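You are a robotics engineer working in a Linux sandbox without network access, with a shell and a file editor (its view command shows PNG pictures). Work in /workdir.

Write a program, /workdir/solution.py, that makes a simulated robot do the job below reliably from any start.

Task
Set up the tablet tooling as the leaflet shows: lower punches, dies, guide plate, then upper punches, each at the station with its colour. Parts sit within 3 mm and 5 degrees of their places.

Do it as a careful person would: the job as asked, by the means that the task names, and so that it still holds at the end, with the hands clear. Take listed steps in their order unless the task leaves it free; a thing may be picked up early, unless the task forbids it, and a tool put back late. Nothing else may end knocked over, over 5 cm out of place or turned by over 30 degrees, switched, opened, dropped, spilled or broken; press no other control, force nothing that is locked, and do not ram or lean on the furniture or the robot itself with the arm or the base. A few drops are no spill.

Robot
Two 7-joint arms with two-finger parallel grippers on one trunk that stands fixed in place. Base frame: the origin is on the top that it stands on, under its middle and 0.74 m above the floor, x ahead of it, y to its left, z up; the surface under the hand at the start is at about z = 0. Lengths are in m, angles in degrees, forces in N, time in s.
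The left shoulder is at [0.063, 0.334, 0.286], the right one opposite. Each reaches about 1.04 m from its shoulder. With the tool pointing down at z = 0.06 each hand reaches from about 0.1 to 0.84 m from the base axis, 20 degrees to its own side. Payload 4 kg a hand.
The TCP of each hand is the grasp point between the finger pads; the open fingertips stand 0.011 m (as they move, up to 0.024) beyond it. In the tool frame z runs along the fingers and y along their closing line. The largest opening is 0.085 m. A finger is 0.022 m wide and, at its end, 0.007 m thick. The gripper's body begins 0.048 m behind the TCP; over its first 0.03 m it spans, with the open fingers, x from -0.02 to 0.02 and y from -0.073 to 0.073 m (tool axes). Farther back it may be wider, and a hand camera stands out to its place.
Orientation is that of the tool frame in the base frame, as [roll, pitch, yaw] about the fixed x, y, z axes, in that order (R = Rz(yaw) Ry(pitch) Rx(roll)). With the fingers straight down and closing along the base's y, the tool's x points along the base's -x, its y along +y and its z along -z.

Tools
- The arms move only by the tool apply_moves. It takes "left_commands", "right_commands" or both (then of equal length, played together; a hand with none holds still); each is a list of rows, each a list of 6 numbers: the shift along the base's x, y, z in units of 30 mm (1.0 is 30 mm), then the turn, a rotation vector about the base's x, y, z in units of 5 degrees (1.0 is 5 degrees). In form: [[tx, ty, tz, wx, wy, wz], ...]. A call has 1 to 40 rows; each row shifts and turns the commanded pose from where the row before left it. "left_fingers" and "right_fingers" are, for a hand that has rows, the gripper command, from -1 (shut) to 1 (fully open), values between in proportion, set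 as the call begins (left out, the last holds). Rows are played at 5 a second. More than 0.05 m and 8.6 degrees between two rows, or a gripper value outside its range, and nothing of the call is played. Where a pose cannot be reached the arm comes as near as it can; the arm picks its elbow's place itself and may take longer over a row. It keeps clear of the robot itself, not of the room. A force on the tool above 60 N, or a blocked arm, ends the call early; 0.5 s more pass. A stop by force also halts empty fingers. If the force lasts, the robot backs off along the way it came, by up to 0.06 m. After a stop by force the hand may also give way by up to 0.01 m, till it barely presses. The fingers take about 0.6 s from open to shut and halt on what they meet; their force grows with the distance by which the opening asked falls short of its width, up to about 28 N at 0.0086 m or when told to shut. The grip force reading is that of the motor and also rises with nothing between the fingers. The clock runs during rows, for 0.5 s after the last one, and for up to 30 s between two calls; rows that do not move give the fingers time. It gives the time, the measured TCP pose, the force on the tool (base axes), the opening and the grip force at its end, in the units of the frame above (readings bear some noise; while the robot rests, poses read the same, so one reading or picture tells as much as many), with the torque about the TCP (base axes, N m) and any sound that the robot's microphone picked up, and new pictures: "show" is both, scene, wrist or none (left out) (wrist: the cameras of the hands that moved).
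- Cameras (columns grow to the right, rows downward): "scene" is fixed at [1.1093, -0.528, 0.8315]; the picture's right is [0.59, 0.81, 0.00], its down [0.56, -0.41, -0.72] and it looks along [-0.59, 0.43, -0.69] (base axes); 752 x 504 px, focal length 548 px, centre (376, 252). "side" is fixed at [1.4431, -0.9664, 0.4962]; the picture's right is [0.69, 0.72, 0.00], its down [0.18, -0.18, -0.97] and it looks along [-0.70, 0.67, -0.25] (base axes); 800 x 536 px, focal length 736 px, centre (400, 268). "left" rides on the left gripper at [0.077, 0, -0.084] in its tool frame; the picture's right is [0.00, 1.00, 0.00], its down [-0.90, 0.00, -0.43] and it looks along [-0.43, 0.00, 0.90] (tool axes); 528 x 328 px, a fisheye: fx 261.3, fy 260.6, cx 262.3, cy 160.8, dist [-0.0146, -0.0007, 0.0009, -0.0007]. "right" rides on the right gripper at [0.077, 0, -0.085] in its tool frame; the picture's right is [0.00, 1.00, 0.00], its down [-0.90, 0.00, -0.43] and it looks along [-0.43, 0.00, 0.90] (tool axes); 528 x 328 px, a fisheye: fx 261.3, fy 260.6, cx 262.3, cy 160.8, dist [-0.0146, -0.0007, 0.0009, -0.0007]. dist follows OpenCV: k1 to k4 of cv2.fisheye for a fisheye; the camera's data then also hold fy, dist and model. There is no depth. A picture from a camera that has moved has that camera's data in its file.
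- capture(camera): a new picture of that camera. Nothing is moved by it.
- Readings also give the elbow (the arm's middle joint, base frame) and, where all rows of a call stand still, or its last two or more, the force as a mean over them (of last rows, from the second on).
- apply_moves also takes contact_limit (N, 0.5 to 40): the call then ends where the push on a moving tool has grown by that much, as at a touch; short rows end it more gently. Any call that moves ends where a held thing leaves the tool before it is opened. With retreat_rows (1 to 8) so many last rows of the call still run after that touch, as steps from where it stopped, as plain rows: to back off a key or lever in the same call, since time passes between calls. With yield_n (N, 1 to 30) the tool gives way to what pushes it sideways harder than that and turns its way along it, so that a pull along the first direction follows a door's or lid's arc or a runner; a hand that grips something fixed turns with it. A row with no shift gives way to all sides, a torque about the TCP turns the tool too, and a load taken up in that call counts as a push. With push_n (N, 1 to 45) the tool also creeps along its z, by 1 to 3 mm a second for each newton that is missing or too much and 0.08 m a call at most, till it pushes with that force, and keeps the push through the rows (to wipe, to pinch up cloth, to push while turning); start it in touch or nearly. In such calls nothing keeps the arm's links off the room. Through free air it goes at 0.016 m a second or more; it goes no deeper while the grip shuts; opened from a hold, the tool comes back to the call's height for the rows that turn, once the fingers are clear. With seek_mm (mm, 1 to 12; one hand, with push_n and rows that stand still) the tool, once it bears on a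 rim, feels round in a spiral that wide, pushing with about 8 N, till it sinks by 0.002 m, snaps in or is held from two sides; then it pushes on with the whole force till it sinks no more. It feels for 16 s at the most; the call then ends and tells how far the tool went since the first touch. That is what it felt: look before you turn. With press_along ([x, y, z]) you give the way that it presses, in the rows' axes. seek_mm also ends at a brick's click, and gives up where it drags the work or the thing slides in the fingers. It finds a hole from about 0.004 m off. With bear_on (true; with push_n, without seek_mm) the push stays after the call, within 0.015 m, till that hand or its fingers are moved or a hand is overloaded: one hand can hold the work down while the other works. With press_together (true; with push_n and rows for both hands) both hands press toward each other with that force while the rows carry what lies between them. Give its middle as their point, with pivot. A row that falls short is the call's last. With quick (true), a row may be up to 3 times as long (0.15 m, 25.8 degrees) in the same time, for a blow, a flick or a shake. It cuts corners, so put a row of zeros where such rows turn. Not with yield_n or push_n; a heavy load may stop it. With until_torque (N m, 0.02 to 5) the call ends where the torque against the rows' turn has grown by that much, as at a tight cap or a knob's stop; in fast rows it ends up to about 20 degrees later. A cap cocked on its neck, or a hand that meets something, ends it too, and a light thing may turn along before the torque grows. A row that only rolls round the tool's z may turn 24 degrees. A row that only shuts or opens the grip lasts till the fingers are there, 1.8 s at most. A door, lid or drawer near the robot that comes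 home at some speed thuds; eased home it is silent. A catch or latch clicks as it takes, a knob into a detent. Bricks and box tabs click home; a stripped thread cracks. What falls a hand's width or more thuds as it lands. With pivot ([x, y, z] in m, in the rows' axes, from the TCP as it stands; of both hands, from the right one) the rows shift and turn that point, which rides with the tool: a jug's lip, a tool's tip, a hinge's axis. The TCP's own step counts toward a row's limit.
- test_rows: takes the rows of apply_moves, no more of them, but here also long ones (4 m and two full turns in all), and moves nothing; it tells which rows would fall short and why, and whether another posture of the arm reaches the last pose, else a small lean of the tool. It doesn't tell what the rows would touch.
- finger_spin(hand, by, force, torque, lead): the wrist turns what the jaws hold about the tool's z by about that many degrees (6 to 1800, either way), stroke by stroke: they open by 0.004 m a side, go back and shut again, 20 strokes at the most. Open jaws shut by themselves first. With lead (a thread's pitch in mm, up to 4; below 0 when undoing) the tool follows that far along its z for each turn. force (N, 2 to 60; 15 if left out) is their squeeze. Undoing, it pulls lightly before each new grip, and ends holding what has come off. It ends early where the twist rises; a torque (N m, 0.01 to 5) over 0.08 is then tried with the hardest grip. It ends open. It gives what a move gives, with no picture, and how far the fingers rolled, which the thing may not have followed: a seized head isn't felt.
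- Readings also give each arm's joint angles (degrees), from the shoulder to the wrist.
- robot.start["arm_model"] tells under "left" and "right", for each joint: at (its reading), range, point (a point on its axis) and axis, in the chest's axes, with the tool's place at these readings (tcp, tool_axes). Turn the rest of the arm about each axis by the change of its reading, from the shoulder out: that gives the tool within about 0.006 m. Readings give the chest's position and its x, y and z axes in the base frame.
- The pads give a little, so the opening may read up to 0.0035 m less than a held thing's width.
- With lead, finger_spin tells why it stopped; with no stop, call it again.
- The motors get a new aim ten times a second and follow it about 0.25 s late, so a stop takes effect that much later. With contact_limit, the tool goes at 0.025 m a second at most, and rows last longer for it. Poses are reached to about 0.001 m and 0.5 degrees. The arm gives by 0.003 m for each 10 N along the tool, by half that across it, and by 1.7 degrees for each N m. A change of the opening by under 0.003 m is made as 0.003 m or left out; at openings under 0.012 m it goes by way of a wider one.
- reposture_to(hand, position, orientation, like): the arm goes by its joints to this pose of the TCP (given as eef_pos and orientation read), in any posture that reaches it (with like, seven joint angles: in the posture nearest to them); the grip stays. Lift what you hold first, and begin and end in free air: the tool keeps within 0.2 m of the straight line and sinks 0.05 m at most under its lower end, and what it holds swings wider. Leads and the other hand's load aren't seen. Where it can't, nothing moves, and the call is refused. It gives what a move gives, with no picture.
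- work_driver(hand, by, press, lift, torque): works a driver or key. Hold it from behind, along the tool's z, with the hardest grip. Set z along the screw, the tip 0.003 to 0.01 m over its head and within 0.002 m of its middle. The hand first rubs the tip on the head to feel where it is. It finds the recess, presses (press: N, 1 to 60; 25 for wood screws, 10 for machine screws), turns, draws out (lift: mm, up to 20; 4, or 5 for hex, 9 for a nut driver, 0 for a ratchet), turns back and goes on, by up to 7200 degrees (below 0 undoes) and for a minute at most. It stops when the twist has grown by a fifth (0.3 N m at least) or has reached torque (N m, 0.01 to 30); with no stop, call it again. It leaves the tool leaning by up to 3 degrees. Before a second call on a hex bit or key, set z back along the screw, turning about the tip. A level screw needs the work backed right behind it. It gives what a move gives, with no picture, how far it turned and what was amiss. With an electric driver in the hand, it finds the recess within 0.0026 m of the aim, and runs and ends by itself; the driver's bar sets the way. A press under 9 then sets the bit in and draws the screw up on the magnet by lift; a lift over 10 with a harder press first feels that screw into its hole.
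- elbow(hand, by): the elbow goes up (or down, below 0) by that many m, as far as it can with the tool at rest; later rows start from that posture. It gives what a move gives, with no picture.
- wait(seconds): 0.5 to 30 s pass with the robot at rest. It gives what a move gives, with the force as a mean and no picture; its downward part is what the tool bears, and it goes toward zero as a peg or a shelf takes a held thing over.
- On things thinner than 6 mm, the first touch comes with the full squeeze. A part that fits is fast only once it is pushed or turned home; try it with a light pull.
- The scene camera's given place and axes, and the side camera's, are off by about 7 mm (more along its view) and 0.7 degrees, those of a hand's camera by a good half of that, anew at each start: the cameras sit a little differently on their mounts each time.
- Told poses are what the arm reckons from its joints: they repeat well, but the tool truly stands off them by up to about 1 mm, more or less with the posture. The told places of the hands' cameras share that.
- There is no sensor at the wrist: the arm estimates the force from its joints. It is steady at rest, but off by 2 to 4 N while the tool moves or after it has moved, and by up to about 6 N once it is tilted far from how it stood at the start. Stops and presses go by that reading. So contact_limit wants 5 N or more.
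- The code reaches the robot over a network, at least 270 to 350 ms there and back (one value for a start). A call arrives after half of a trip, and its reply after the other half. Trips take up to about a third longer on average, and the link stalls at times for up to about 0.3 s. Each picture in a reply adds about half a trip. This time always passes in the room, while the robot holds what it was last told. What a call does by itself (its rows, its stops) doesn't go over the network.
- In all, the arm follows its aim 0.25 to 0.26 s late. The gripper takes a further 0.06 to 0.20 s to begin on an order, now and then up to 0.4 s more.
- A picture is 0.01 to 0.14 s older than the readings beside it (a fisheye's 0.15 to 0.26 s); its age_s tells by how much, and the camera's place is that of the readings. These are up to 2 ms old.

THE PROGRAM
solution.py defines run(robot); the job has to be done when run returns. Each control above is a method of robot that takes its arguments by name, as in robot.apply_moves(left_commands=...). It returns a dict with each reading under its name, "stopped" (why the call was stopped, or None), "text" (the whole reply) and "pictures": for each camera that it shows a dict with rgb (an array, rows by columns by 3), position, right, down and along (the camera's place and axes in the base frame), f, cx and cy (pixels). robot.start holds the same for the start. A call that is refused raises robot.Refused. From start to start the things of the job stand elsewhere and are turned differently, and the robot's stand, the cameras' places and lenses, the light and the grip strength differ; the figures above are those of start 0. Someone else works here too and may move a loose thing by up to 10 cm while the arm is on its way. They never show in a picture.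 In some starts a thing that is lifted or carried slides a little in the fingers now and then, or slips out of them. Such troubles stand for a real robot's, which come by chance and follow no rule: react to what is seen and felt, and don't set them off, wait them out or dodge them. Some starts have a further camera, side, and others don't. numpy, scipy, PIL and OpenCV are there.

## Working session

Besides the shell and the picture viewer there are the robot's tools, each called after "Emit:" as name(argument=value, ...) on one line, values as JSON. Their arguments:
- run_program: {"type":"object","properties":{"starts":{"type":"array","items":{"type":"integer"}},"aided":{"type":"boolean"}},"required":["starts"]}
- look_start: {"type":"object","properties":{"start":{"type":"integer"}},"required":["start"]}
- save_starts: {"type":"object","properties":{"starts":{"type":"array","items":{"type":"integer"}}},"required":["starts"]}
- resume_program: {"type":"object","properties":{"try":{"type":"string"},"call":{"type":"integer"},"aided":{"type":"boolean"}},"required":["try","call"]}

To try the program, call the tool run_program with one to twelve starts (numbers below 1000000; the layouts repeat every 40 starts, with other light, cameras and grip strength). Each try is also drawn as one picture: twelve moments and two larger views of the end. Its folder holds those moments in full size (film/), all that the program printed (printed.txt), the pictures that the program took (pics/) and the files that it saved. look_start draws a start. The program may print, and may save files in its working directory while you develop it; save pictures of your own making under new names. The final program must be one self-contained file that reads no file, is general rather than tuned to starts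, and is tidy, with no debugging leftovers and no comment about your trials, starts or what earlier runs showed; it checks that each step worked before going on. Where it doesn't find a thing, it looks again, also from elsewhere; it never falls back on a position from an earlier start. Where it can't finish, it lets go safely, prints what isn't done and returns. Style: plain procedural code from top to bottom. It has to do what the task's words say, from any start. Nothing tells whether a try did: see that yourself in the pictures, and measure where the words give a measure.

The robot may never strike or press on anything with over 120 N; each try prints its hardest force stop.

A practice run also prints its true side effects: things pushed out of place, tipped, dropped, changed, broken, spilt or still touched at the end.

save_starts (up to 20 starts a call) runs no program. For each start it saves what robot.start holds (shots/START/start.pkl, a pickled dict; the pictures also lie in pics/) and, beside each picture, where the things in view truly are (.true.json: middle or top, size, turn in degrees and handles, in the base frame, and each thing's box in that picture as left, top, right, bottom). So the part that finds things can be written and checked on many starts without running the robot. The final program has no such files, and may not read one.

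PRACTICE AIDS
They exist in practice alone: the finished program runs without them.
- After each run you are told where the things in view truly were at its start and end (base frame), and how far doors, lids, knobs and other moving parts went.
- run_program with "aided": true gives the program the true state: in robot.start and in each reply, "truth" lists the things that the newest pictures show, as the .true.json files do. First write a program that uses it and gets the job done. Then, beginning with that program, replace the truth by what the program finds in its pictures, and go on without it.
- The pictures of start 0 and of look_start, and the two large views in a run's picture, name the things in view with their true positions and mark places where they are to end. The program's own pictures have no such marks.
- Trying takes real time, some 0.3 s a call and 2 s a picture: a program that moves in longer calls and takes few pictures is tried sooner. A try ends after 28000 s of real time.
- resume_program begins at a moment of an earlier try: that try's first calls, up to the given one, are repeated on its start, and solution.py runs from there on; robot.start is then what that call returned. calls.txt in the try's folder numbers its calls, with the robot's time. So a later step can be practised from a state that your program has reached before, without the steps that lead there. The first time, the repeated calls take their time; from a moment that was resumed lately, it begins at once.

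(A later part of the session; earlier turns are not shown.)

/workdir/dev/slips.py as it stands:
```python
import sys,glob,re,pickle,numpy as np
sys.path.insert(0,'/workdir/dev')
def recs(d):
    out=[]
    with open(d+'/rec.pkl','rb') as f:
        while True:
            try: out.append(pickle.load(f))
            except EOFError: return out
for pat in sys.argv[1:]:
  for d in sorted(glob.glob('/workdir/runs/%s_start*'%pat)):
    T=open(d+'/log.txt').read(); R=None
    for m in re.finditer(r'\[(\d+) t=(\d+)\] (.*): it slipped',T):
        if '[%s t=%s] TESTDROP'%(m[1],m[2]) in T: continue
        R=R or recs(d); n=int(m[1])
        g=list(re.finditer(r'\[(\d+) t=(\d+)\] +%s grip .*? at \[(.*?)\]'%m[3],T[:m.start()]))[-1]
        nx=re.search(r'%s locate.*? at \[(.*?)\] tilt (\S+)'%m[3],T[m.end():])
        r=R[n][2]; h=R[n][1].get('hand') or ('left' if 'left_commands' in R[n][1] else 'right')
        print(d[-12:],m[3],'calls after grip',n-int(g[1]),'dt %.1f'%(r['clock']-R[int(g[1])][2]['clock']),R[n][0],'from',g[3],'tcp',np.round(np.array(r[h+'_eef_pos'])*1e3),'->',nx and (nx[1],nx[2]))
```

Emit:
run_program(starts=[121,124,127,131,150,153,156,157,135,136,137,139], aided=true)

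```text
start 121: the program ran to its end; ended at 1048 s after 466 calls; force stops 0; side effects: none; picture: runs/014_start121/film.png
truly, at the start (base frame, m): red lower punch middle [0.595, -0.175, 0.044], turned 90.0 degrees; red die middle [0.475, -0.103, 0.02], turned 90.0 degrees; red upper punch middle [0.435, 0.448, 0.02], turned -18.0 degrees; yellow lower punch middle [0.656, -0.021, 0.044], turned -25.0 degrees; yellow die middle [0.505, -0.266, 0.016], turned 44.0 degrees; yellow upper punch middle [0.432, 0.375, 0.057], turned 6.0 degrees; green lower punch middle [0.595, -0.309, 0.035], turned -93.0 degrees; green die middle [0.457, -0.03, 0.02], turned 9.0 degrees; green upper punch middle [0.51, 0.279, 0.057], turned 85.0 degrees; blue lower punch middle [0.657, -0.097, 0.044], turned -131.0 degrees; blue die middle [0.507, -0.165, 0.02], turned 99.0 degrees; blue upper punch middle [0.556, 0.422, 0.057], turned 73.0 degrees; punch guide plate middle [0.652, 0.343, 0.028], turned 13.0 degrees; tooling head middle [0.515, 0.125, 0.074], turned 90.0 degrees; tooling kit board middle [0.535, 0.125, 0.028], turned 90.0 degrees; tooling leaflet middle [0.229, 0.041, 0.133], turned 89.0 degrees
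truly, at the end (base frame, m): red lower punch middle [0.542, 0.098, 0.056], turned -178.0 degrees; red die middle [0.542, 0.098, 0.086], turned 90.0 degrees; red upper punch middle [0.542, 0.099, 0.138], turned -159.0 degrees; yellow lower punch middle [0.542, 0.152, 0.056], turned -103.0 degrees; yellow die middle [0.542, 0.152, 0.086], turned -180.0 degrees; yellow upper punch middle [0.542, 0.152, 0.139], turned 58.0 degrees; green lower punch middle [0.488, 0.152, 0.056], turned -129.0 degrees; green die middle [0.488, 0.152, 0.086], turned -30.0 degrees; green upper punch middle [0.488, 0.151, 0.138], turned 85.0 degrees; blue lower punch middle [0.488, 0.098, 0.056], turned -128.0 degrees; blue die middle [0.488, 0.098, 0.086], turned 86.0 degrees; blue upper punch middle [0.488, 0.098, 0.138], turned 108.0 degrees; punch guide plate middle [0.515, 0.125, 0.146], turned 1.0 degrees
[142] red die: it has moved
[183] green die: it slipped out of the fingers
[280] guide plate: it slipped out of the fingers
[415] red upper punch: it slipped out of the fingers
[466] The tooling is set up.
[466] real 1573 cpu 128

start 124: the program ran to its end; ended at 804 s after 370 calls; force stops 0; side effects: none; picture: runs/014_start124/film.png
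truly, at the start (base frame, m): red lower punch middle [0.609, -0.292, 0.044], turned 133.0 degrees; red die middle [0.509, -0.199, 0.02], turned 169.0 degrees; red upper punch middle [0.551, 0.408, 0.018], turned -138.0 degrees; yellow lower punch middle [0.583, -0.163, 0.044], turned 81.0 degrees; yellow die middle [0.443, -0.397, 0.011], turned 119.0 degrees; yellow upper punch middle [0.493, 0.212, 0.057], turned -4.0 degrees; green lower punch middle [0.616, -0.394, 0.035], turned 140.0 degrees; green die middle [0.522, -0.121, 0.02], turned -39.0 degrees; green upper punch middle [0.557, 0.182, 0.057], turned 140.0 degrees; blue lower punch middle [0.691, -0.195, 0.044], turned -73.0 degrees; blue die middle [0.525, -0.261, 0.02], turned 90.0 degrees; blue upper punch middle [0.487, 0.306, 0.057], turned 16.0 degrees; punch guide plate middle [0.728, 0.201, 0.028], turned -114.0 degrees; tooling leaflet middle [0.244, -0.065, 0.133], turned 83.0 degrees; tooling head middle [0.565, 0.025, 0.074], turned 90.0 degrees; tooling kit board middle [0.585, 0.025, 0.028], turned 90.0 degrees
truly, at the end (base frame, m): red lower punch middle [0.592, -0.002, 0.056], turned -104.0 degrees; red die middle [0.592, -0.002, 0.086], turned 148.0 degrees; red upper punch middle [0.592, -0.001, 0.138], turned 47.0 degrees; yellow lower punch middle [0.592, 0.052, 0.056], turned -2.0 degrees; yellow die middle [0.592, 0.052, 0.086], turned -154.0 degrees; yellow upper punch middle [0.592, 0.052, 0.138], turned 56.0 degrees; green lower punch middle [0.538, 0.052, 0.056], turned 118.0 degrees; green die middle [0.538, 0.052, 0.086], turned -128.0 degrees; green upper punch middle [0.538, 0.051, 0.138], turned 141.0 degrees; blue lower punch middle [0.538, -0.002, 0.056],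 turned -56.0 degrees; blue die middle [0.538, -0.002, 0.086], turned 164.0 degrees; blue upper punch middle [0.538, -0.002, 0.138], turned 25.0 degrees; punch guide plate middle [0.565, 0.025, 0.146], turned -89.0 degrees
[370] The tooling is set up.
[370] real 1255 cpu 76

start 127: the program ran to its end; ended at 850 s after 369 calls; force stops 0; side effects: none; picture: runs/014_start127/film.png
truly, at the start (base frame, m): red lower punch middle [0.757, -0.127, 0.044], turned 135.0 degrees; red die middle [0.621, -0.161, 0.02], turned 135.0 degrees; red upper punch middle [0.223, 0.286, 0.019], turned 61.0 degrees; yellow lower punch middle [0.684, 0.033, 0.044], turned -22.0 degrees; yellow die middle [0.735, -0.228, 0.02], turned 12.0 degrees; yellow upper punch middle [0.301, 0.159, 0.057], turned 135.0 degrees; green lower punch middle [0.823, -0.119, 0.044], turned 129.0 degrees; green die middle [0.58, -0.12, 0.02], turned 135.0 degrees; green upper punch middle [0.383, 0.122, 0.057], turned 112.0 degrees; blue lower punch middle [0.673, -0.124, 0.044], turned -88.0 degrees; blue die middle [0.662, -0.202, 0.02], turned 135.0 degrees; blue upper punch middle [0.229, 0.182, 0.057], turned -28.0 degrees; punch guide plate middle [0.487, 0.264, 0.027], turned -122.0 degrees; tooling leaflet middle [0.237, -0.171, 0.133], turned 146.0 degrees; tooling head middle [0.488, 0.028, 0.074], turned 135.0 degrees; tooling kit board middle [0.502, 0.042, 0.028], turned 135.0 degrees
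truly, at the end (base frame, m): red lower punch middle [0.526, 0.028, 0.056], turned -84.0 degrees; red die middle [0.526, 0.028, 0.086], turned 165.0 degrees; red upper punch middle [0.526, 0.028, 0.138], turned 175.0 degrees; yellow lower punch middle [0.488, 0.066, 0.056], turned -63.0 degrees; yellow die middle [0.488, 0.066, 0.086], turned 161.0 degrees; yellow upper punch middle [0.488, 0.066, 0.138], turned 79.0 degrees; green lower punch middle [0.45, 0.028, 0.056], turned 123.0 degrees; green die middle [0.45, 0.028, 0.086], turned 161.0 degrees; green upper punch middle [0.45, 0.028, 0.138], turned 129.0 degrees; blue lower punch middle [0.488, -0.01, 0.056], turned -32.0 degrees; blue die middle [0.488, -0.01, 0.086], turned -115.0 degrees; blue upper punch middle [0.488, -0.009, 0.138], turned -11.0 degrees; punch guide plate middle [0.488, 0.028, 0.146], turned -135.0 degrees
[369] The tooling is set up.
[369] real 1301 cpu 78

start 131: the program ran to its end; ended at 845 s after 369 calls; force stops 0; side effects: none; picture: runs/014_start131/film.png
truly, at the start (base frame, m): red lower punch middle [0.757, -0.127, 0.044], turned 135.0 degrees; red die middle [0.623, -0.112, 0.02], turned -118.0 degrees; red upper punch middle [0.207, 0.29, 0.018], turned 70.0 degrees; yellow lower punch middle [0.647, -0.046, 0.044], turned 178.0 degrees; yellow die middle [0.675, -0.26, 0.02], turned 34.0 degrees; yellow upper punch middle [0.301, 0.159, 0.057], turned 135.0 degrees; green lower punch middle [0.759, -0.221, 0.044], turned -95.0 degrees; green die middle [0.553, -0.144, 0.02], turned -13.0 degrees; green upper punch middle [0.388, 0.076, 0.057], turned 62.0 degrees; blue lower punch middle [0.684, -0.134, 0.044], turned 118.0 degrees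; blue die middle [0.634, -0.219, 0.02], turned 12.0 degrees; blue upper punch middle [0.262, 0.198, 0.057], turned 135.0 degrees; punch guide plate middle [0.411, 0.179, 0.028], turned -138.0 degrees; tooling head middle [0.488, 0.028, 0.074], turned 135.0 degrees; tooling leaflet middle [0.276, -0.152, 0.133], turned 127.0 degrees; tooling kit board middle [0.502, 0.042, 0.028], turned 135.0 degrees
truly, at the end (base frame, m): red lower punch middle [0.526, 0.028, 0.056], turned -96.0 degrees; red die middle [0.526, 0.028, 0.086], turned -88.0 degrees; red upper punch middle [0.526, 0.028, 0.138], turned -149.0 degrees; yellow lower punch middle [0.488, 0.066, 0.056], turned -49.0 degrees; yellow die middle [0.488, 0.066, 0.086], turned 165.0 degrees; yellow upper punch middle [0.488, 0.067, 0.138], turned 77.0 degrees; green lower punch middle [0.45, 0.029, 0.056], turned -92.0 degrees; green die middle [0.45, 0.028, 0.086], turned 6.0 degrees; green upper punch middle [0.45, 0.029, 0.138], turned 62.0 degrees; blue lower punch middle [0.488, -0.009, 0.056], turned -124.0 degrees; blue die middle [0.488, -0.009, 0.086], turned 49.0 degrees; blue upper punch middle [0.488, -0.009, 0.138], turned 137.0 degrees; punch guide plate middle [0.488, 0.028, 0.146], turned -136.0 degrees
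[369] The tooling is set up.
[369] real 1333 cpu 88

start 150: the program ran to its end; ended at 1034 s after 470 calls; force stops 0; side effects: none; picture: runs/014_start150/film.png
truly, at the start (base frame, m): red lower punch middle [0.592, -0.206, 0.044], turned -113.0 degrees; red die middle [0.425, -0.153, 0.02], turned 90.0 degrees; red upper punch middle [0.431, 0.454, 0.02], turned -88.0 degrees; yellow lower punch middle [0.597, -0.074, 0.044], turned -176.0 degrees; yellow die middle [0.52, -0.363, 0.011], turned -56.0 degrees; yellow upper punch middle [0.425, 0.3, 0.057], turned 90.0 degrees; green lower punch middle [0.572, -0.335, 0.035], turned -38.0 degrees; green die middle [0.413, -0.091, 0.02], turned -21.0 degrees; green upper punch middle [0.425, 0.245, 0.057], turned 90.0 degrees; blue lower punch middle [0.494, -0.143, 0.044], turned -119.0 degrees; blue die middle [0.473, -0.219, 0.02], turned -33.0 degrees; blue upper punch middle [0.386, 0.366, 0.057], turned 101.0 degrees; punch guide plate middle [0.527, 0.227, 0.028], turned -85.0 degrees; tooling head middle [0.465, 0.075, 0.074], turned 90.0 degrees; tooling kit board middle [0.485, 0.075, 0.028], turned 90.0 degrees; tooling leaflet middle [0.17, -0.055, 0.133], turned 89.0 degrees
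truly, at the end (base frame, m): red lower punch middle [0.492, 0.049, 0.056], turned -10.0 degrees; red die middle [0.492, 0.048, 0.086], turned 11.0 degrees; red upper punch middle [0.492, 0.048, 0.138], turned -12.0 degrees; yellow lower punch middle [0.492, 0.102, 0.056], turned 142.0 degrees; yellow die middle [0.492, 0.102, 0.086], turned -38.0 degrees; yellow upper punch middle [0.492, 0.102, 0.138], turned 131.0 degrees; green lower punch middle [0.438, 0.102, 0.056], turned -63.0 degrees; green die middle [0.438, 0.102, 0.086], turned 50.0 degrees; green upper punch middle [0.439, 0.102, 0.138], turned 90.0 degrees; blue lower punch middle [0.438, 0.049, 0.056], turned -57.0 degrees; blue die middle [0.438, 0.048, 0.086], turned 26.0 degrees; blue upper punch middle [0.438, 0.048, 0.138], turned 109.0 degrees; punch guide plate middle [0.465, 0.075, 0.146], turned -91.0 degrees
[145] yellow die: it slipped out of the fingers
[231] yellow die: it slipped out of the fingers
[364] red upper punch: it slipped out of the fingers
[470] The tooling is set up.
[470] real 1509 cpu 111

start 153: the program ran to its end; ended at 919 s after 396 calls; force stops 0; side effects: none; picture: runs/014_start153/film.png
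truly, at the start (base frame, m): red lower punch middle [0.661, -0.204, 0.044], turned -109.0 degrees; red die middle [0.549, -0.11, 0.02], turned 92.0 degrees; red upper punch middle [0.44, 0.428, 0.02], turned -7.0 degrees; yellow lower punch middle [0.624, -0.05, 0.044], turned 76.0 degrees; yellow die middle [0.533, -0.273, 0.02], turned 28.0 degrees; yellow upper punch middle [0.531, 0.303, 0.057], turned 49.0 degrees; green lower punch middle [0.71, -0.251, 0.009], turned -89.0 degrees; green die middle [0.466, -0.066, 0.02], turned -133.0 degrees; green upper punch middle [0.509, 0.238, 0.057], turned 179.0 degrees; blue lower punch middle [0.629, -0.15, 0.044], turned -164.0 degrees; blue die middle [0.435, -0.229, 0.02], turned 139.0 degrees; blue upper punch middle [0.437, 0.343, 0.057], turned -56.0 degrees; punch guide plate middle [0.63, 0.223, 0.028], turned 83.0 degrees; tooling leaflet middle [0.21, 0.047, 0.133], turned 81.0 degrees; tooling head middle [0.515, 0.075, 0.074], turned 90.0 degrees; tooling kit board middle [0.535, 0.075, 0.028], turned 90.0 degrees
truly, at the end (base frame, m): red lower punch middle [0.542, 0.048, 0.056], turned -7.0 degrees; red die middle [0.542, 0.049, 0.086], turned 53.0 degrees; red upper punch middle [0.542, 0.049, 0.138], turned -51.0 degrees; yellow lower punch middle [0.542, 0.102, 0.056], turned -13.0 degrees; yellow die middle [0.542, 0.102, 0.086], turned 98.0 degrees; yellow upper punch middle [0.542, 0.102, 0.138], turned 47.0 degrees; green lower punch middle [0.488, 0.102, 0.056], turned 39.0 degrees; green die middle [0.488, 0.102, 0.086], turned -76.0 degrees; green upper punch middle [0.488, 0.102, 0.138], turned 135.0 degrees; blue lower punch middle [0.488, 0.049, 0.056], turned -84.0 degrees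; blue die middle [0.489, 0.048, 0.086], turned -165.0 degrees; blue upper punch middle [0.489, 0.048, 0.138], turned -57.0 degrees; punch guide plate middle [0.515, 0.075, 0.146], turned 91.0 degrees
[396] The tooling is set up.
[396] real 1431 cpu 129

start 156: the program ran to its end; ended at 920 s after 403 calls; force stops 0; side effects: none; picture: runs/014_start156/film.png
truly, at the start (base frame, m): red lower punch middle [0.709, -0.239, 0.044], turned 66.0 degrees; red die middle [0.574, -0.14, 0.02], turned 168.0 degrees; red upper punch middle [0.484, 0.42, 0.019], turned -2.0 degrees; yellow lower punch middle [0.702, -0.139, 0.044], turned 40.0 degrees; yellow die middle [0.439, -0.34, 0.011], turned 67.0 degrees; yellow upper punch middle [0.445, 0.316, 0.018], turned 128.0 degrees; green lower punch middle [0.726, -0.353, 0.035], turned 72.0 degrees; green die middle [0.491, -0.086, 0.02], turned 111.0 degrees; green upper punch middle [0.555, 0.189, 0.057], turned -110.0 degrees; blue lower punch middle [0.645, -0.175, 0.044], turned 90.0 degrees; blue die middle [0.488, -0.189, 0.02], turned 55.0 degrees; blue upper punch middle [0.589, 0.374, 0.057], turned 162.0 degrees; punch guide plate middle [0.698, 0.278, 0.028], turned -68.0 degrees; tooling leaflet middle [0.244, -0.012, 0.133], turned 102.0 degrees; tooling head middle [0.565, 0.075, 0.074], turned 90.0 degrees; tooling kit board middle [0.585, 0.075, 0.028], turned 90.0 degrees
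truly, at the end (base frame, m): red lower punch middle [0.592, 0.048, 0.056], turned 177.0 degrees; red die middle [0.592, 0.048, 0.086], turned 150.0 degrees; red upper punch middle [0.592, 0.048, 0.138], turned -22.0 degrees; yellow lower punch middle [0.592, 0.102, 0.056], turned -25.0 degrees; yellow die middle [0.592, 0.102, 0.086], turned 131.0 degrees; yellow upper punch middle [0.592, 0.102, 0.138], turned 140.0 degrees; green lower punch middle [0.538, 0.102, 0.056], turned 38.0 degrees; green die middle [0.538, 0.102, 0.086], turned 41.0 degrees; green upper punch middle [0.538, 0.102, 0.138], turned -111.0 degrees; blue lower punch middle [0.539, 0.048, 0.056], turned 56.0 degrees; blue die middle [0.538, 0.048, 0.086], turned 115.0 degrees; blue upper punch middle [0.538, 0.048, 0.138], turned -153.0 degrees; punch guide plate middle [0.565, 0.075, 0.146], turned -89.0 degrees
[403] The tooling is set up.
[403] real 1432 cpu 116

start 157: the program ran to its end; ended at 869 s after 377 calls; force stops 0; side effects: none; picture: runs/014_start157/film.png
truly, at the start (base frame, m): red lower punch middle [0.72, -0.19, 0.044], turned -74.0 degrees; red die middle [0.58, -0.126, 0.02], turned -12.0 degrees; red upper punch middle [0.482, 0.394, 0.02], turned 4.0 degrees; yellow lower punch middle [0.669, -0.056, 0.044], turned -14.0 degrees; yellow die middle [0.51, -0.236, 0.02], turned 49.0 degrees; yellow upper punch middle [0.525, 0.3, 0.057], turned 90.0 degrees; green lower punch middle [0.722, -0.243, 0.044], turned 176.0 degrees; green die middle [0.49, -0.067, 0.02], turned -13.0 degrees; green upper punch middle [0.482, 0.247, 0.057], turned 121.0 degrees; blue lower punch middle [0.708, -0.145, 0.044], turned 115.0 degrees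; blue die middle [0.575, -0.213, 0.02], turned 140.0 degrees; blue upper punch middle [0.57, 0.357, 0.057], turned 66.0 degrees; punch guide plate middle [0.661, 0.327, 0.028], turned -94.0 degrees; tooling leaflet middle [0.296, 0.001, 0.133], turned 99.0 degrees; tooling head middle [0.565, 0.075, 0.074], turned 90.0 degrees; tooling kit board middle [0.585, 0.075, 0.028], turned 90.0 degrees
truly, at the end (base frame, m): red lower punch middle [0.592, 0.048, 0.056], turned 18.0 degrees; red die middle [0.592, 0.049, 0.086], turned -29.0 degrees; red upper punch middle [0.592, 0.048, 0.138], turned -44.0 degrees; yellow lower punch middle [0.592, 0.102, 0.056], turned -100.0 degrees; yellow die middle [0.592, 0.102, 0.086], turned 76.0 degrees; yellow upper punch middle [0.592, 0.102, 0.138], turned 107.0 degrees; green lower punch middle [0.538, 0.102, 0.056], turned 138.0 degrees; green die middle [0.538, 0.102, 0.086], turned -52.0 degrees; green upper punch middle [0.538, 0.101, 0.138], turned 102.0 degrees; blue lower punch middle [0.538, 0.048, 0.056], turned -169.0 degrees; blue die middle [0.538, 0.048, 0.086], turned 135.0 degrees; blue upper punch middle [0.539, 0.048, 0.138], turned 90.0 degrees; punch guide plate middle [0.565, 0.075, 0.146], turned -90.0 degrees
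[377] The tooling is set up.
[377] real 1409 cpu 116

start 135: the program ran to its end; ended at 915 s after 417 calls; force stops 0; side effects: none; picture: runs/014_start135/film.png
truly, at the start (base frame, m): red lower punch middle [0.602, -0.342, 0.044], turned 170.0 degrees; red die middle [0.565, -0.264, 0.02], turned 89.0 degrees; red upper punch middle [0.451, 0.422, 0.011], turned -56.0 degrees; yellow lower punch middle [0.695, -0.256, 0.044], turned 166.0 degrees; yellow die middle [0.575, -0.404, 0.02], turned 129.0 degrees; yellow upper punch middle [0.573, 0.221, 0.057], turned -50.0 degrees; green lower punch middle [0.655, -0.459, 0.035], turned 100.0 degrees; green die middle [0.569, -0.197, 0.02], turned -35.0 degrees; green upper punch middle [0.579, 0.158, 0.057], turned -56.0 degrees; blue lower punch middle [0.645, -0.275, 0.044], turned 90.0 degrees; blue die middle [0.512, -0.29, 0.02], turned 37.0 degrees; blue upper punch middle [0.578, 0.287, 0.057], turned 85.0 degrees; punch guide plate middle [0.715, 0.221, 0.028], turned -41.0 degrees; tooling head middle [0.565, -0.025, 0.074], turned 90.0 degrees; tooling kit board middle [0.585, -0.025, 0.028], turned 90.0 degrees; tooling leaflet middle [0.261, 0.019, 0.133], turned 98.0 degrees
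truly, at the end (base frame, m): red lower punch middle [0.592, -0.052, 0.056], turned -74.0 degrees; red die middle [0.592, -0.051, 0.086], turned 70.0 degrees; red upper punch middle [0.592, -0.051, 0.138], turned -84.0 degrees; yellow lower punch middle [0.592, 0.002, 0.056], turned -58.0 degrees; yellow die middle [0.592, 0.002, 0.086], turned -165.0 degrees; yellow upper punch middle [0.592, 0.003, 0.138], turned -28.0 degrees; green lower punch middle [0.538, 0.002, 0.056], turned 93.0 degrees; green die middle [0.538, 0.002, 0.086], turned -119.0 degrees; green upper punch middle [0.538, 0.002, 0.139], turned -55.0 degrees; blue lower punch middle [0.538, -0.051, 0.056], turned -169.0 degrees; blue die middle [0.538, -0.051, 0.086], turned 110.0 degrees; blue upper punch middle [0.538, -0.051, 0.138], turned 135.0 degrees; punch guide plate middle [0.565, -0.025, 0.146], turned 1.0 degrees
[56] blue lower punch: it slipped out of the fingers
[139] blue lower punch: it is not where it was seen
[183] yellow die: it slipped out of the fingers
[417] The tooling is set up.
[417] real 1347 cpu 78

start 136: the program ran to its end; ended at 702 s after 343 calls; force stops 0; side effects: none; picture: runs/014_start136/film.png
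truly, at the start (base frame, m): red lower punch middle [0.692, -0.191, 0.044], turned -168.0 degrees; red die middle [0.523, -0.119, 0.02], turned -23.0 degrees; red upper punch middle [0.543, 0.444, 0.057], turned -144.0 degrees; yellow lower punch middle [0.601, -0.088, 0.044], turned 110.0 degrees; yellow die middle [0.556, -0.284, 0.02], turned -9.0 degrees; yellow upper punch middle [0.525, 0.3, 0.057], turned 90.0 degrees; green lower punch middle [0.607, -0.274, 0.044], turned 30.0 degrees; green die middle [0.514, -0.064, 0.02], turned 70.0 degrees; green upper punch middle [0.485, 0.2, 0.057], turned -135.0 degrees; blue lower punch middle [0.581, -0.157, 0.044], turned 155.0 degrees; blue die middle [0.499, -0.223, 0.02], turned 116.0 degrees; blue upper punch middle [0.491, 0.417, 0.057], turned 98.0 degrees; punch guide plate middle [0.708, 0.308, 0.028], turned 32.0 degrees; tooling head middle [0.565, 0.075, 0.074], turned 90.0 degrees; tooling leaflet middle [0.244, 0.046, 0.133], turned 106.0 degrees; tooling kit board middle [0.585, 0.075, 0.028], turned 90.0 degrees
truly, at the end (base frame, m): red lower punch middle [0.592, 0.048, 0.056], turned -70.0 degrees; red die middle [0.592, 0.048, 0.086], turned -120.0 degrees; red upper punch middle [0.592, 0.048, 0.138], turned 135.0 degrees; yellow lower punch middle [0.592, 0.102, 0.056], turned 28.0 degrees; yellow die middle [0.592, 0.102, 0.086], turned 68.0 degrees; yellow upper punch middle [0.592, 0.102, 0.138], turned 161.0 degrees; green lower punch middle [0.538, 0.102, 0.056], turned -3.0 degrees; green die middle [0.538, 0.102, 0.086], turned 41.0 degrees; green upper punch middle [0.538, 0.102, 0.138], turned -136.0 degrees; blue lower punch middle [0.538, 0.048, 0.056], turned -125.0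 degrees; blue die middle [0.538, 0.048, 0.086], turned -180.0 degrees; blue upper punch middle [0.538, 0.049, 0.138], turned 99.0 degrees; punch guide plate middle [0.565, 0.075, 0.146], turned 0.0 degrees
[343] The tooling is set up.
[343] real 1131 cpu 57

start 137: the program ran to its end; ended at 988 s after 447 calls; force stops 0; side effects: none; picture: runs/014_start137/film.png
truly, at the start (base frame, m): red lower punch middle [0.645, -0.175, 0.044], turned 90.0 degrees; red die middle [0.584, -0.069, 0.02], turned -31.0 degrees; red upper punch middle [0.599, 0.527, 0.01], turned 75.0 degrees; yellow lower punch middle [0.697, -0.028, 0.044], turned 36.0 degrees; yellow die middle [0.483, -0.193, 0.02], turned -133.0 degrees; yellow upper punch middle [0.588, 0.341, 0.057], turned -119.0 degrees; green lower punch middle [0.551, -0.292, 0.035], turned 74.0 degrees; green die middle [0.496, -0.01, 0.02], turned -88.0 degrees; green upper punch middle [0.533, 0.242, 0.057], turned -120.0 degrees; blue lower punch middle [0.645, -0.125, 0.044], turned 90.0 degrees; blue die middle [0.588, -0.177, 0.02], turned 132.0 degrees; blue upper punch middle [0.557, 0.415, 0.057], turned 165.0 degrees; punch guide plate middle [0.714, 0.36, 0.028], turned 138.0 degrees; tooling leaflet middle [0.265, 0.091, 0.133], turned 98.0 degrees; tooling head middle [0.565, 0.125, 0.074], turned 90.0 degrees; tooling kit board middle [0.585, 0.125, 0.028], turned 90.0 degrees
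truly, at the end (base frame, m): red lower punch middle [0.592, 0.098, 0.056], turned -165.0 degrees; red die middle [0.592, 0.098, 0.086], turned -83.0 degrees; red upper punch middle [0.592, 0.098, 0.139], turned 26.0 degrees; yellow lower punch middle [0.592, 0.152, 0.056], turned -32.0 degrees; yellow die middle [0.592, 0.152, 0.086], turned -83.0 degrees; yellow upper punch middle [0.592, 0.152, 0.138], turned -121.0 degrees; green lower punch middle [0.538, 0.152, 0.056], turned 33.0 degrees; green die middle [0.539, 0.152, 0.086], turned -130.0 degrees; green upper punch middle [0.538, 0.151, 0.138], turned -122.0 degrees; blue lower punch middle [0.538, 0.098, 0.056], turned 32.0 degrees; blue die middle [0.539, 0.098, 0.086], turned -163.0 degrees; blue upper punch middle [0.539, 0.098, 0.138], turned -141.0 degrees; punch guide plate middle [0.565, 0.125, 0.146], turned 180.0 degrees
[79] blue lower punch: it slipped out of the fingers
[145] blue lower punch: it has moved
[258] yellow die: it slipped out of the fingers
[278] yellow die: it slipped out of the fingers
[447] The tooling is set up.
[447] real 1381 cpu 83

start 139: the program ran to its end; ended at 809 s after 378 calls; force stops 0; side effects: none; picture: runs/014_start139/film.png
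truly, at the start (base frame, m): red lower punch middle [0.666, -0.243, 0.044], turned 168.0 degrees; red die middle [0.528, -0.224, 0.02], turned 49.0 degrees; red upper punch middle [0.52, 0.5, 0.011], turned 118.0 degrees; yellow lower punch middle [0.672, -0.126, 0.044], turned 118.0 degrees; yellow die middle [0.401, -0.402, 0.011], turned 67.0 degrees; yellow upper punch middle [0.439, 0.24, 0.057], turned 162.0 degrees; green lower punch middle [0.595, -0.325, 0.044], turned 90.0 degrees; green die middle [0.552, -0.16, 0.02], turned 69.0 degrees; green upper punch middle [0.523, 0.136, 0.057], turned -33.0 degrees; blue lower punch middle [0.632, -0.197, 0.044], turned -108.0 degrees; blue die middle [0.475, -0.261, 0.02], turned 90.0 degrees; blue upper punch middle [0.516, 0.287, 0.057], turned 132.0 degrees; punch guide plate middle [0.673, 0.237, 0.028], turned 40.0 degrees; tooling leaflet middle [0.265, 0.088, 0.133], turned 95.0 degrees; tooling head middle [0.515, 0.025, 0.074], turned 90.0 degrees; tooling kit board middle [0.535, 0.025, 0.028], turned 90.0 degrees
truly, at the end (base frame, m): red lower punch middle [0.542, -0.002, 0.056], turned -91.0 degrees; red die middle [0.542, -0.001, 0.086], turned -19.0 degrees; red upper punch middle [0.542, -0.001, 0.138], turned 32.0 degrees; yellow lower punch middle [0.542, 0.052, 0.056], turned -129.0 degrees; yellow die middle [0.542, 0.052, 0.086], turned 73.0 degrees; yellow upper punch middle [0.542, 0.052, 0.139], turned -142.0 degrees; green lower punch middle [0.488, 0.051, 0.056], turned 54.0 degrees; green die middle [0.488, 0.052, 0.086], turned 90.0 degrees; green upper punch middle [0.488, 0.051, 0.138], turned -88.0 degrees; blue lower punch middle [0.488, -0.002, 0.056], turned -35.0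 degrees; blue die middle [0.488, -0.002, 0.086], turned 139.0 degrees; blue upper punch middle [0.489, -0.002, 0.138], turned 157.0 degrees; punch guide plate middle [0.515, 0.025, 0.146], turned 91.0 degrees
[185] green die: it has moved
[378] The tooling is set up.
[378] real 1219 cpu 75
```

```bash
cd /workdir
python3 dev/score.py 014 | sed 's/REFUSED reposture_to it found no way there; nothing moved/REF/g'; python3 dev/slips.py 014 | sed 's/  */ /g'; s(){ awk -v a=$2 -v b=$3 '{n=substr($1,2)+0} n>=a&&n<=b' runs/014_start$1/log.txt | sed 's/  */ /g' | cut -c1-230; echo; }; s 135 55 70; s 135 135 155;  s 137 138 158
```

```text
014_start121 | 142 red die last look 0.00/0.96 m=0.34 ; 142 red die: it has moved ; 183 green die: it slipped out of the fingers ; 212 yellow die lowered, short 8.5 drop 2.0 F [1.6, 0.4, 0.0]  ; 214 yellow die lowered, short 9.9 drop 2.0 F [0.1, -0.4, -0.3]  ; 280 guide plate: it slipped out of the fingers ; 308 guide plate SLID 2 views m=0.71 at [516.6 125.1 172.9] tilt 0.4 moved [ 0.5 0.1 -0.7] ERR [ 0.6 0.1 -1.1] tilt 0 (307) ; 389 red upper punch plan push left 19.4  ; 415 red upper punch: it slipped out of the fingers
014_start124 | 299 green upper punch neighbours lost ['red upper punch'] at [556.9 182.2 56.5] tilt 0.0 moved [0. 0. 0.] ERR [-0.1 0.2 -0.5] tilt 0 (299)
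014_start127 | 
014_start131 | 330 red upper punch plan pass right 16.5 
014_start135 | 56 blue lower punch: it slipped out of the fingers ; 139 blue lower punch locate 3 m=0.20 ; 139 blue lower punch: it is not where it was seen ; 183 yellow die: it slipped out of the fingers
014_start136 | 135 yellow lower punch felt True -1.7  ; 250 guide plate felt True -1.7  ; 272 green upper punch felt True -1.7  ; 295 blue upper punch felt True -1.7 
014_start137 | 79 blue lower punch: it slipped out of the fingers ; 141 blue lower punch locate 3 m=0.41 ; 145 blue lower punch last look 0.10/0.89 m=0.35 ; 145 blue lower punch: it has moved ; 258 yellow die: it slipped out of the fingers ; 278 yellow die: it slipped out of the fingers
014_start139 | 185 green die last look 0.07/0.96 m=0.41 ; 185 green die: it has moved ; 346 REF
014_start150 | 145 yellow die: it slipped out of the fingers ; 231 yellow die: it slipped out of the fingers ; 355 red upper punch plan shift left 18.6  ; 364 red upper punch: it slipped out of the fingers ; 415 red upper punch plan push left 18.6 
014_start153 | 126 REF ; 340 red upper punch plan push left 19.7 
014_start156 | 313 REF ; 315 REF ; 349 red upper punch plan push left 18.7 
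014_start157 | 322 red upper punch plan push left 19.6 
014_start121 green die calls after grip 2 dt 3.3 apply_moves from 457.1 -29.7 20.1 tcp [457. -30. 156.] -> ('458.2 -32.7 20. ', '0.0')
014_start121 guide plate calls after grip 2 dt 2.8 apply_moves from 652.7 344. 27.7 tcp [653. 343. 121.] -> ('652.7 343.9 27.7', '0.0')
014_start121 red upper punch calls after grip 2 dt 3.5 apply_moves from 452.2 559.3 10. tcp [454. 560. 148.] -> ('501.1 596.2 10. ', '86.0')
014_start135 blue lower punch calls after grip 3 dt 5.3 reposture_to from 644.9 -274. 43.9 tcp [ 628. -214. 208.] -> ('548.6 -46.5 77.9', '31.6')
014_start135 yellow die calls after grip 2 dt 3.3 apply_moves from 573.8 -404.4 16.8 tcp [ 574. -405. 156.] -> (' 575.2 -402.1 20. ', '0.0')
014_start137 blue lower punch calls after grip 2 dt 2.9 apply_moves from 644.8 -125.1 43.9 tcp [ 645. -125. 165.] -> (' 642.1 -124.5 45.3', '15.8')
014_start137 yellow die calls after grip 3 dt 5.6 reposture_to from 483.2 -193.3 20. tcp [578. -35. 230.] -> ('589. -35.1 20. ', '0.0')
014_start137 yellow die calls after grip 2 dt 3.0 apply_moves from 589.1 -35.1 20. tcp [586. -36. 132.] -> ('589.7 -35.1 20. ', '0.0')
014_start150 yellow die calls after grip 2 dt 2.8 apply_moves from 520.9 -363. 10.8 tcp [ 521. -363. 108.] -> (' 586.7 -363.1 11. ', '0.0')
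014_start150 yellow die calls after grip 1 dt 1.6 apply_moves from 586.6 -363.1 10.9 tcp [ 586. -363. 51.] -> (' 583.4 -365.5 11. ', '0.0')
014_start150 red upper punch calls after grip 2 dt 3.3 apply_moves from 432.5 453.1 20.4 tcp [382. 456. 147.] -> ('426.9 452.5 19.9', '88.2')
[56 t=161] reposture_to ['heard: thud', 'stopped (right hand): the held thing left the tool; the commanded pose is now the measured one']
[56 t=161] blue lower punch: it slipped out of the fingers
[63 t=173] blue lower punch search for ['blue lower punch'] at [564.3 -23.4 35. ] tilt 0.0 moved [0. 0. 0.] ERR [-69.7 212.6 -25. ] tilt 0 (63)
[65 t=178] green lower punch locate 1 m=0.61 at [ 656. -457.7 35. ] tilt 0.0 moved [0.8 0. 0.1] ERR [ 1. 1.3 -0. ] tilt 0 (65)
[65 t=178] green lower punch plan seat right 1.5 at [ 656. -457.7 35. ] tilt 0.0 moved [0. 0. 0.] ERR [ 1. 1.3 -0. ] tilt 0 (65)
[69 t=191] green lower punch last look 0.69/0.91 m=0.66 at [ 655.3 -458. 35.1] tilt 0.0 moved [-0.6 -0.3 0.1] ERR [0.3 1. 0.1] tilt 0 (69)

[139 t=342] blue lower punch locate 3 m=0.20 at [548.6 -46.5 77.9] tilt 31.6 moved [-0.2 2.4 -4.6] ERR [-85.4 189.5 17.9] tilt 0 (139)
[139 t=342] blue lower punch: it is not where it was seen
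[150 t=368] blue lower punch search for ['blue lower punch'] at [564.3 -23.4 35. ] tilt 0.0 moved [0. 0. 0.] ERR [-69.7 212.6 -25. ] tilt 0 (150)
[152 t=372] blue lower punch locate 1 m=0.71 at [ 636.1 -235.8 56.8] tilt 0.9 moved [ 2.5 0.1 -1.2] ERR [ 2.1 0.2 -3.2] tilt 0 (152)
[152 t=372] blue lower punch plan seat right 3.4 at [ 636.1 -235.8 56.8] tilt 0.9 moved [0. 0. 0.] ERR [ 2.1 0.2 -3.2] tilt 0 (152)

[141 t=351] blue lower punch locate 3 m=0.41 at [ 642.1 -124.5 45.3] tilt 15.8 moved [ 3.5 -0.9 -4. ] ERR [-2.9 0.5 1.3] tilt 0 (141)
[141 t=351] blue lower punch plan seat left 1.4 at [ 642.1 -124.5 45.3] tilt 15.8 moved [0. 0. 0.] ERR [-2.9 0.5 1.3] tilt 0 (141)
[145 t=360] blue lower punch last look 0.10/0.89 m=0.35 at [ 643.3 -124.4 45.6] tilt 11.2 moved [1.1 0.1 0.3] ERR [-1.7 0.6 1.6] tilt 0 (145)
[145 t=360] blue lower punch: it has moved
[155 t=383] blue lower punch search for ['blue lower punch'] at [565.2 124.6 35. ] tilt 0.0 moved [0. 0. 0.] ERR [-79.8 249.6 -9. ] tilt 0 (155)
[157 t=387] blue lower punch locate 1 m=0.71 at [ 644.8 -125.5 44. ] tilt 0.0 moved [-0.3 -0. -0.1] ERR [-0.2 -0.5 -0. ] tilt 0 (157)
[157 t=387] blue lower punch plan seat right 3.5 at [ 644.8 -125.5 44. ] tilt 0.0 moved [0. 0. 0.] ERR [-0.2 -0.5 -0. ] tilt 0 (157)
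```

```bash
cd /workdir && cat dev/build.py && wc -l src/*.py && ls runs | tail -30
```

```text
import glob,sys
s=''.join(open(f).read() for f in sorted(glob.glob('/workdir/src/*.py')))
open('/workdir/dev/main.py','w').write(s)
for a in sys.argv[1:]:
    if a.startswith('exp='): s+='\n\n'+open('/workdir/dev/exp_%s.py'%a[4:]).read()
if 'dev' in sys.argv: s+=open('/workdir/dev/wrap.py').read()
if 'only' not in sys.argv: open('/workdir/solution.py','w').write(s)
  434 src/a_base.py
  280 src/b_see.py
  285 src/c_parts.py
  216 src/d_plan.py
  323 src/e_act.py
   52 src/z_run.py
 1590 total
012_start36
012_start4
012_start41
012_start7
012_start77
012_start9
013_start123
013_start125
013_start126
013_start128
013_start130
013_start133
013_start134
013_start142
013_start144
013_start147
013_start149
013_start152
014_start121
014_start124
014_start127
014_start131
014_start135
014_start136
014_start137
014_start139
014_start150
014_start153
014_start156
014_start157
```

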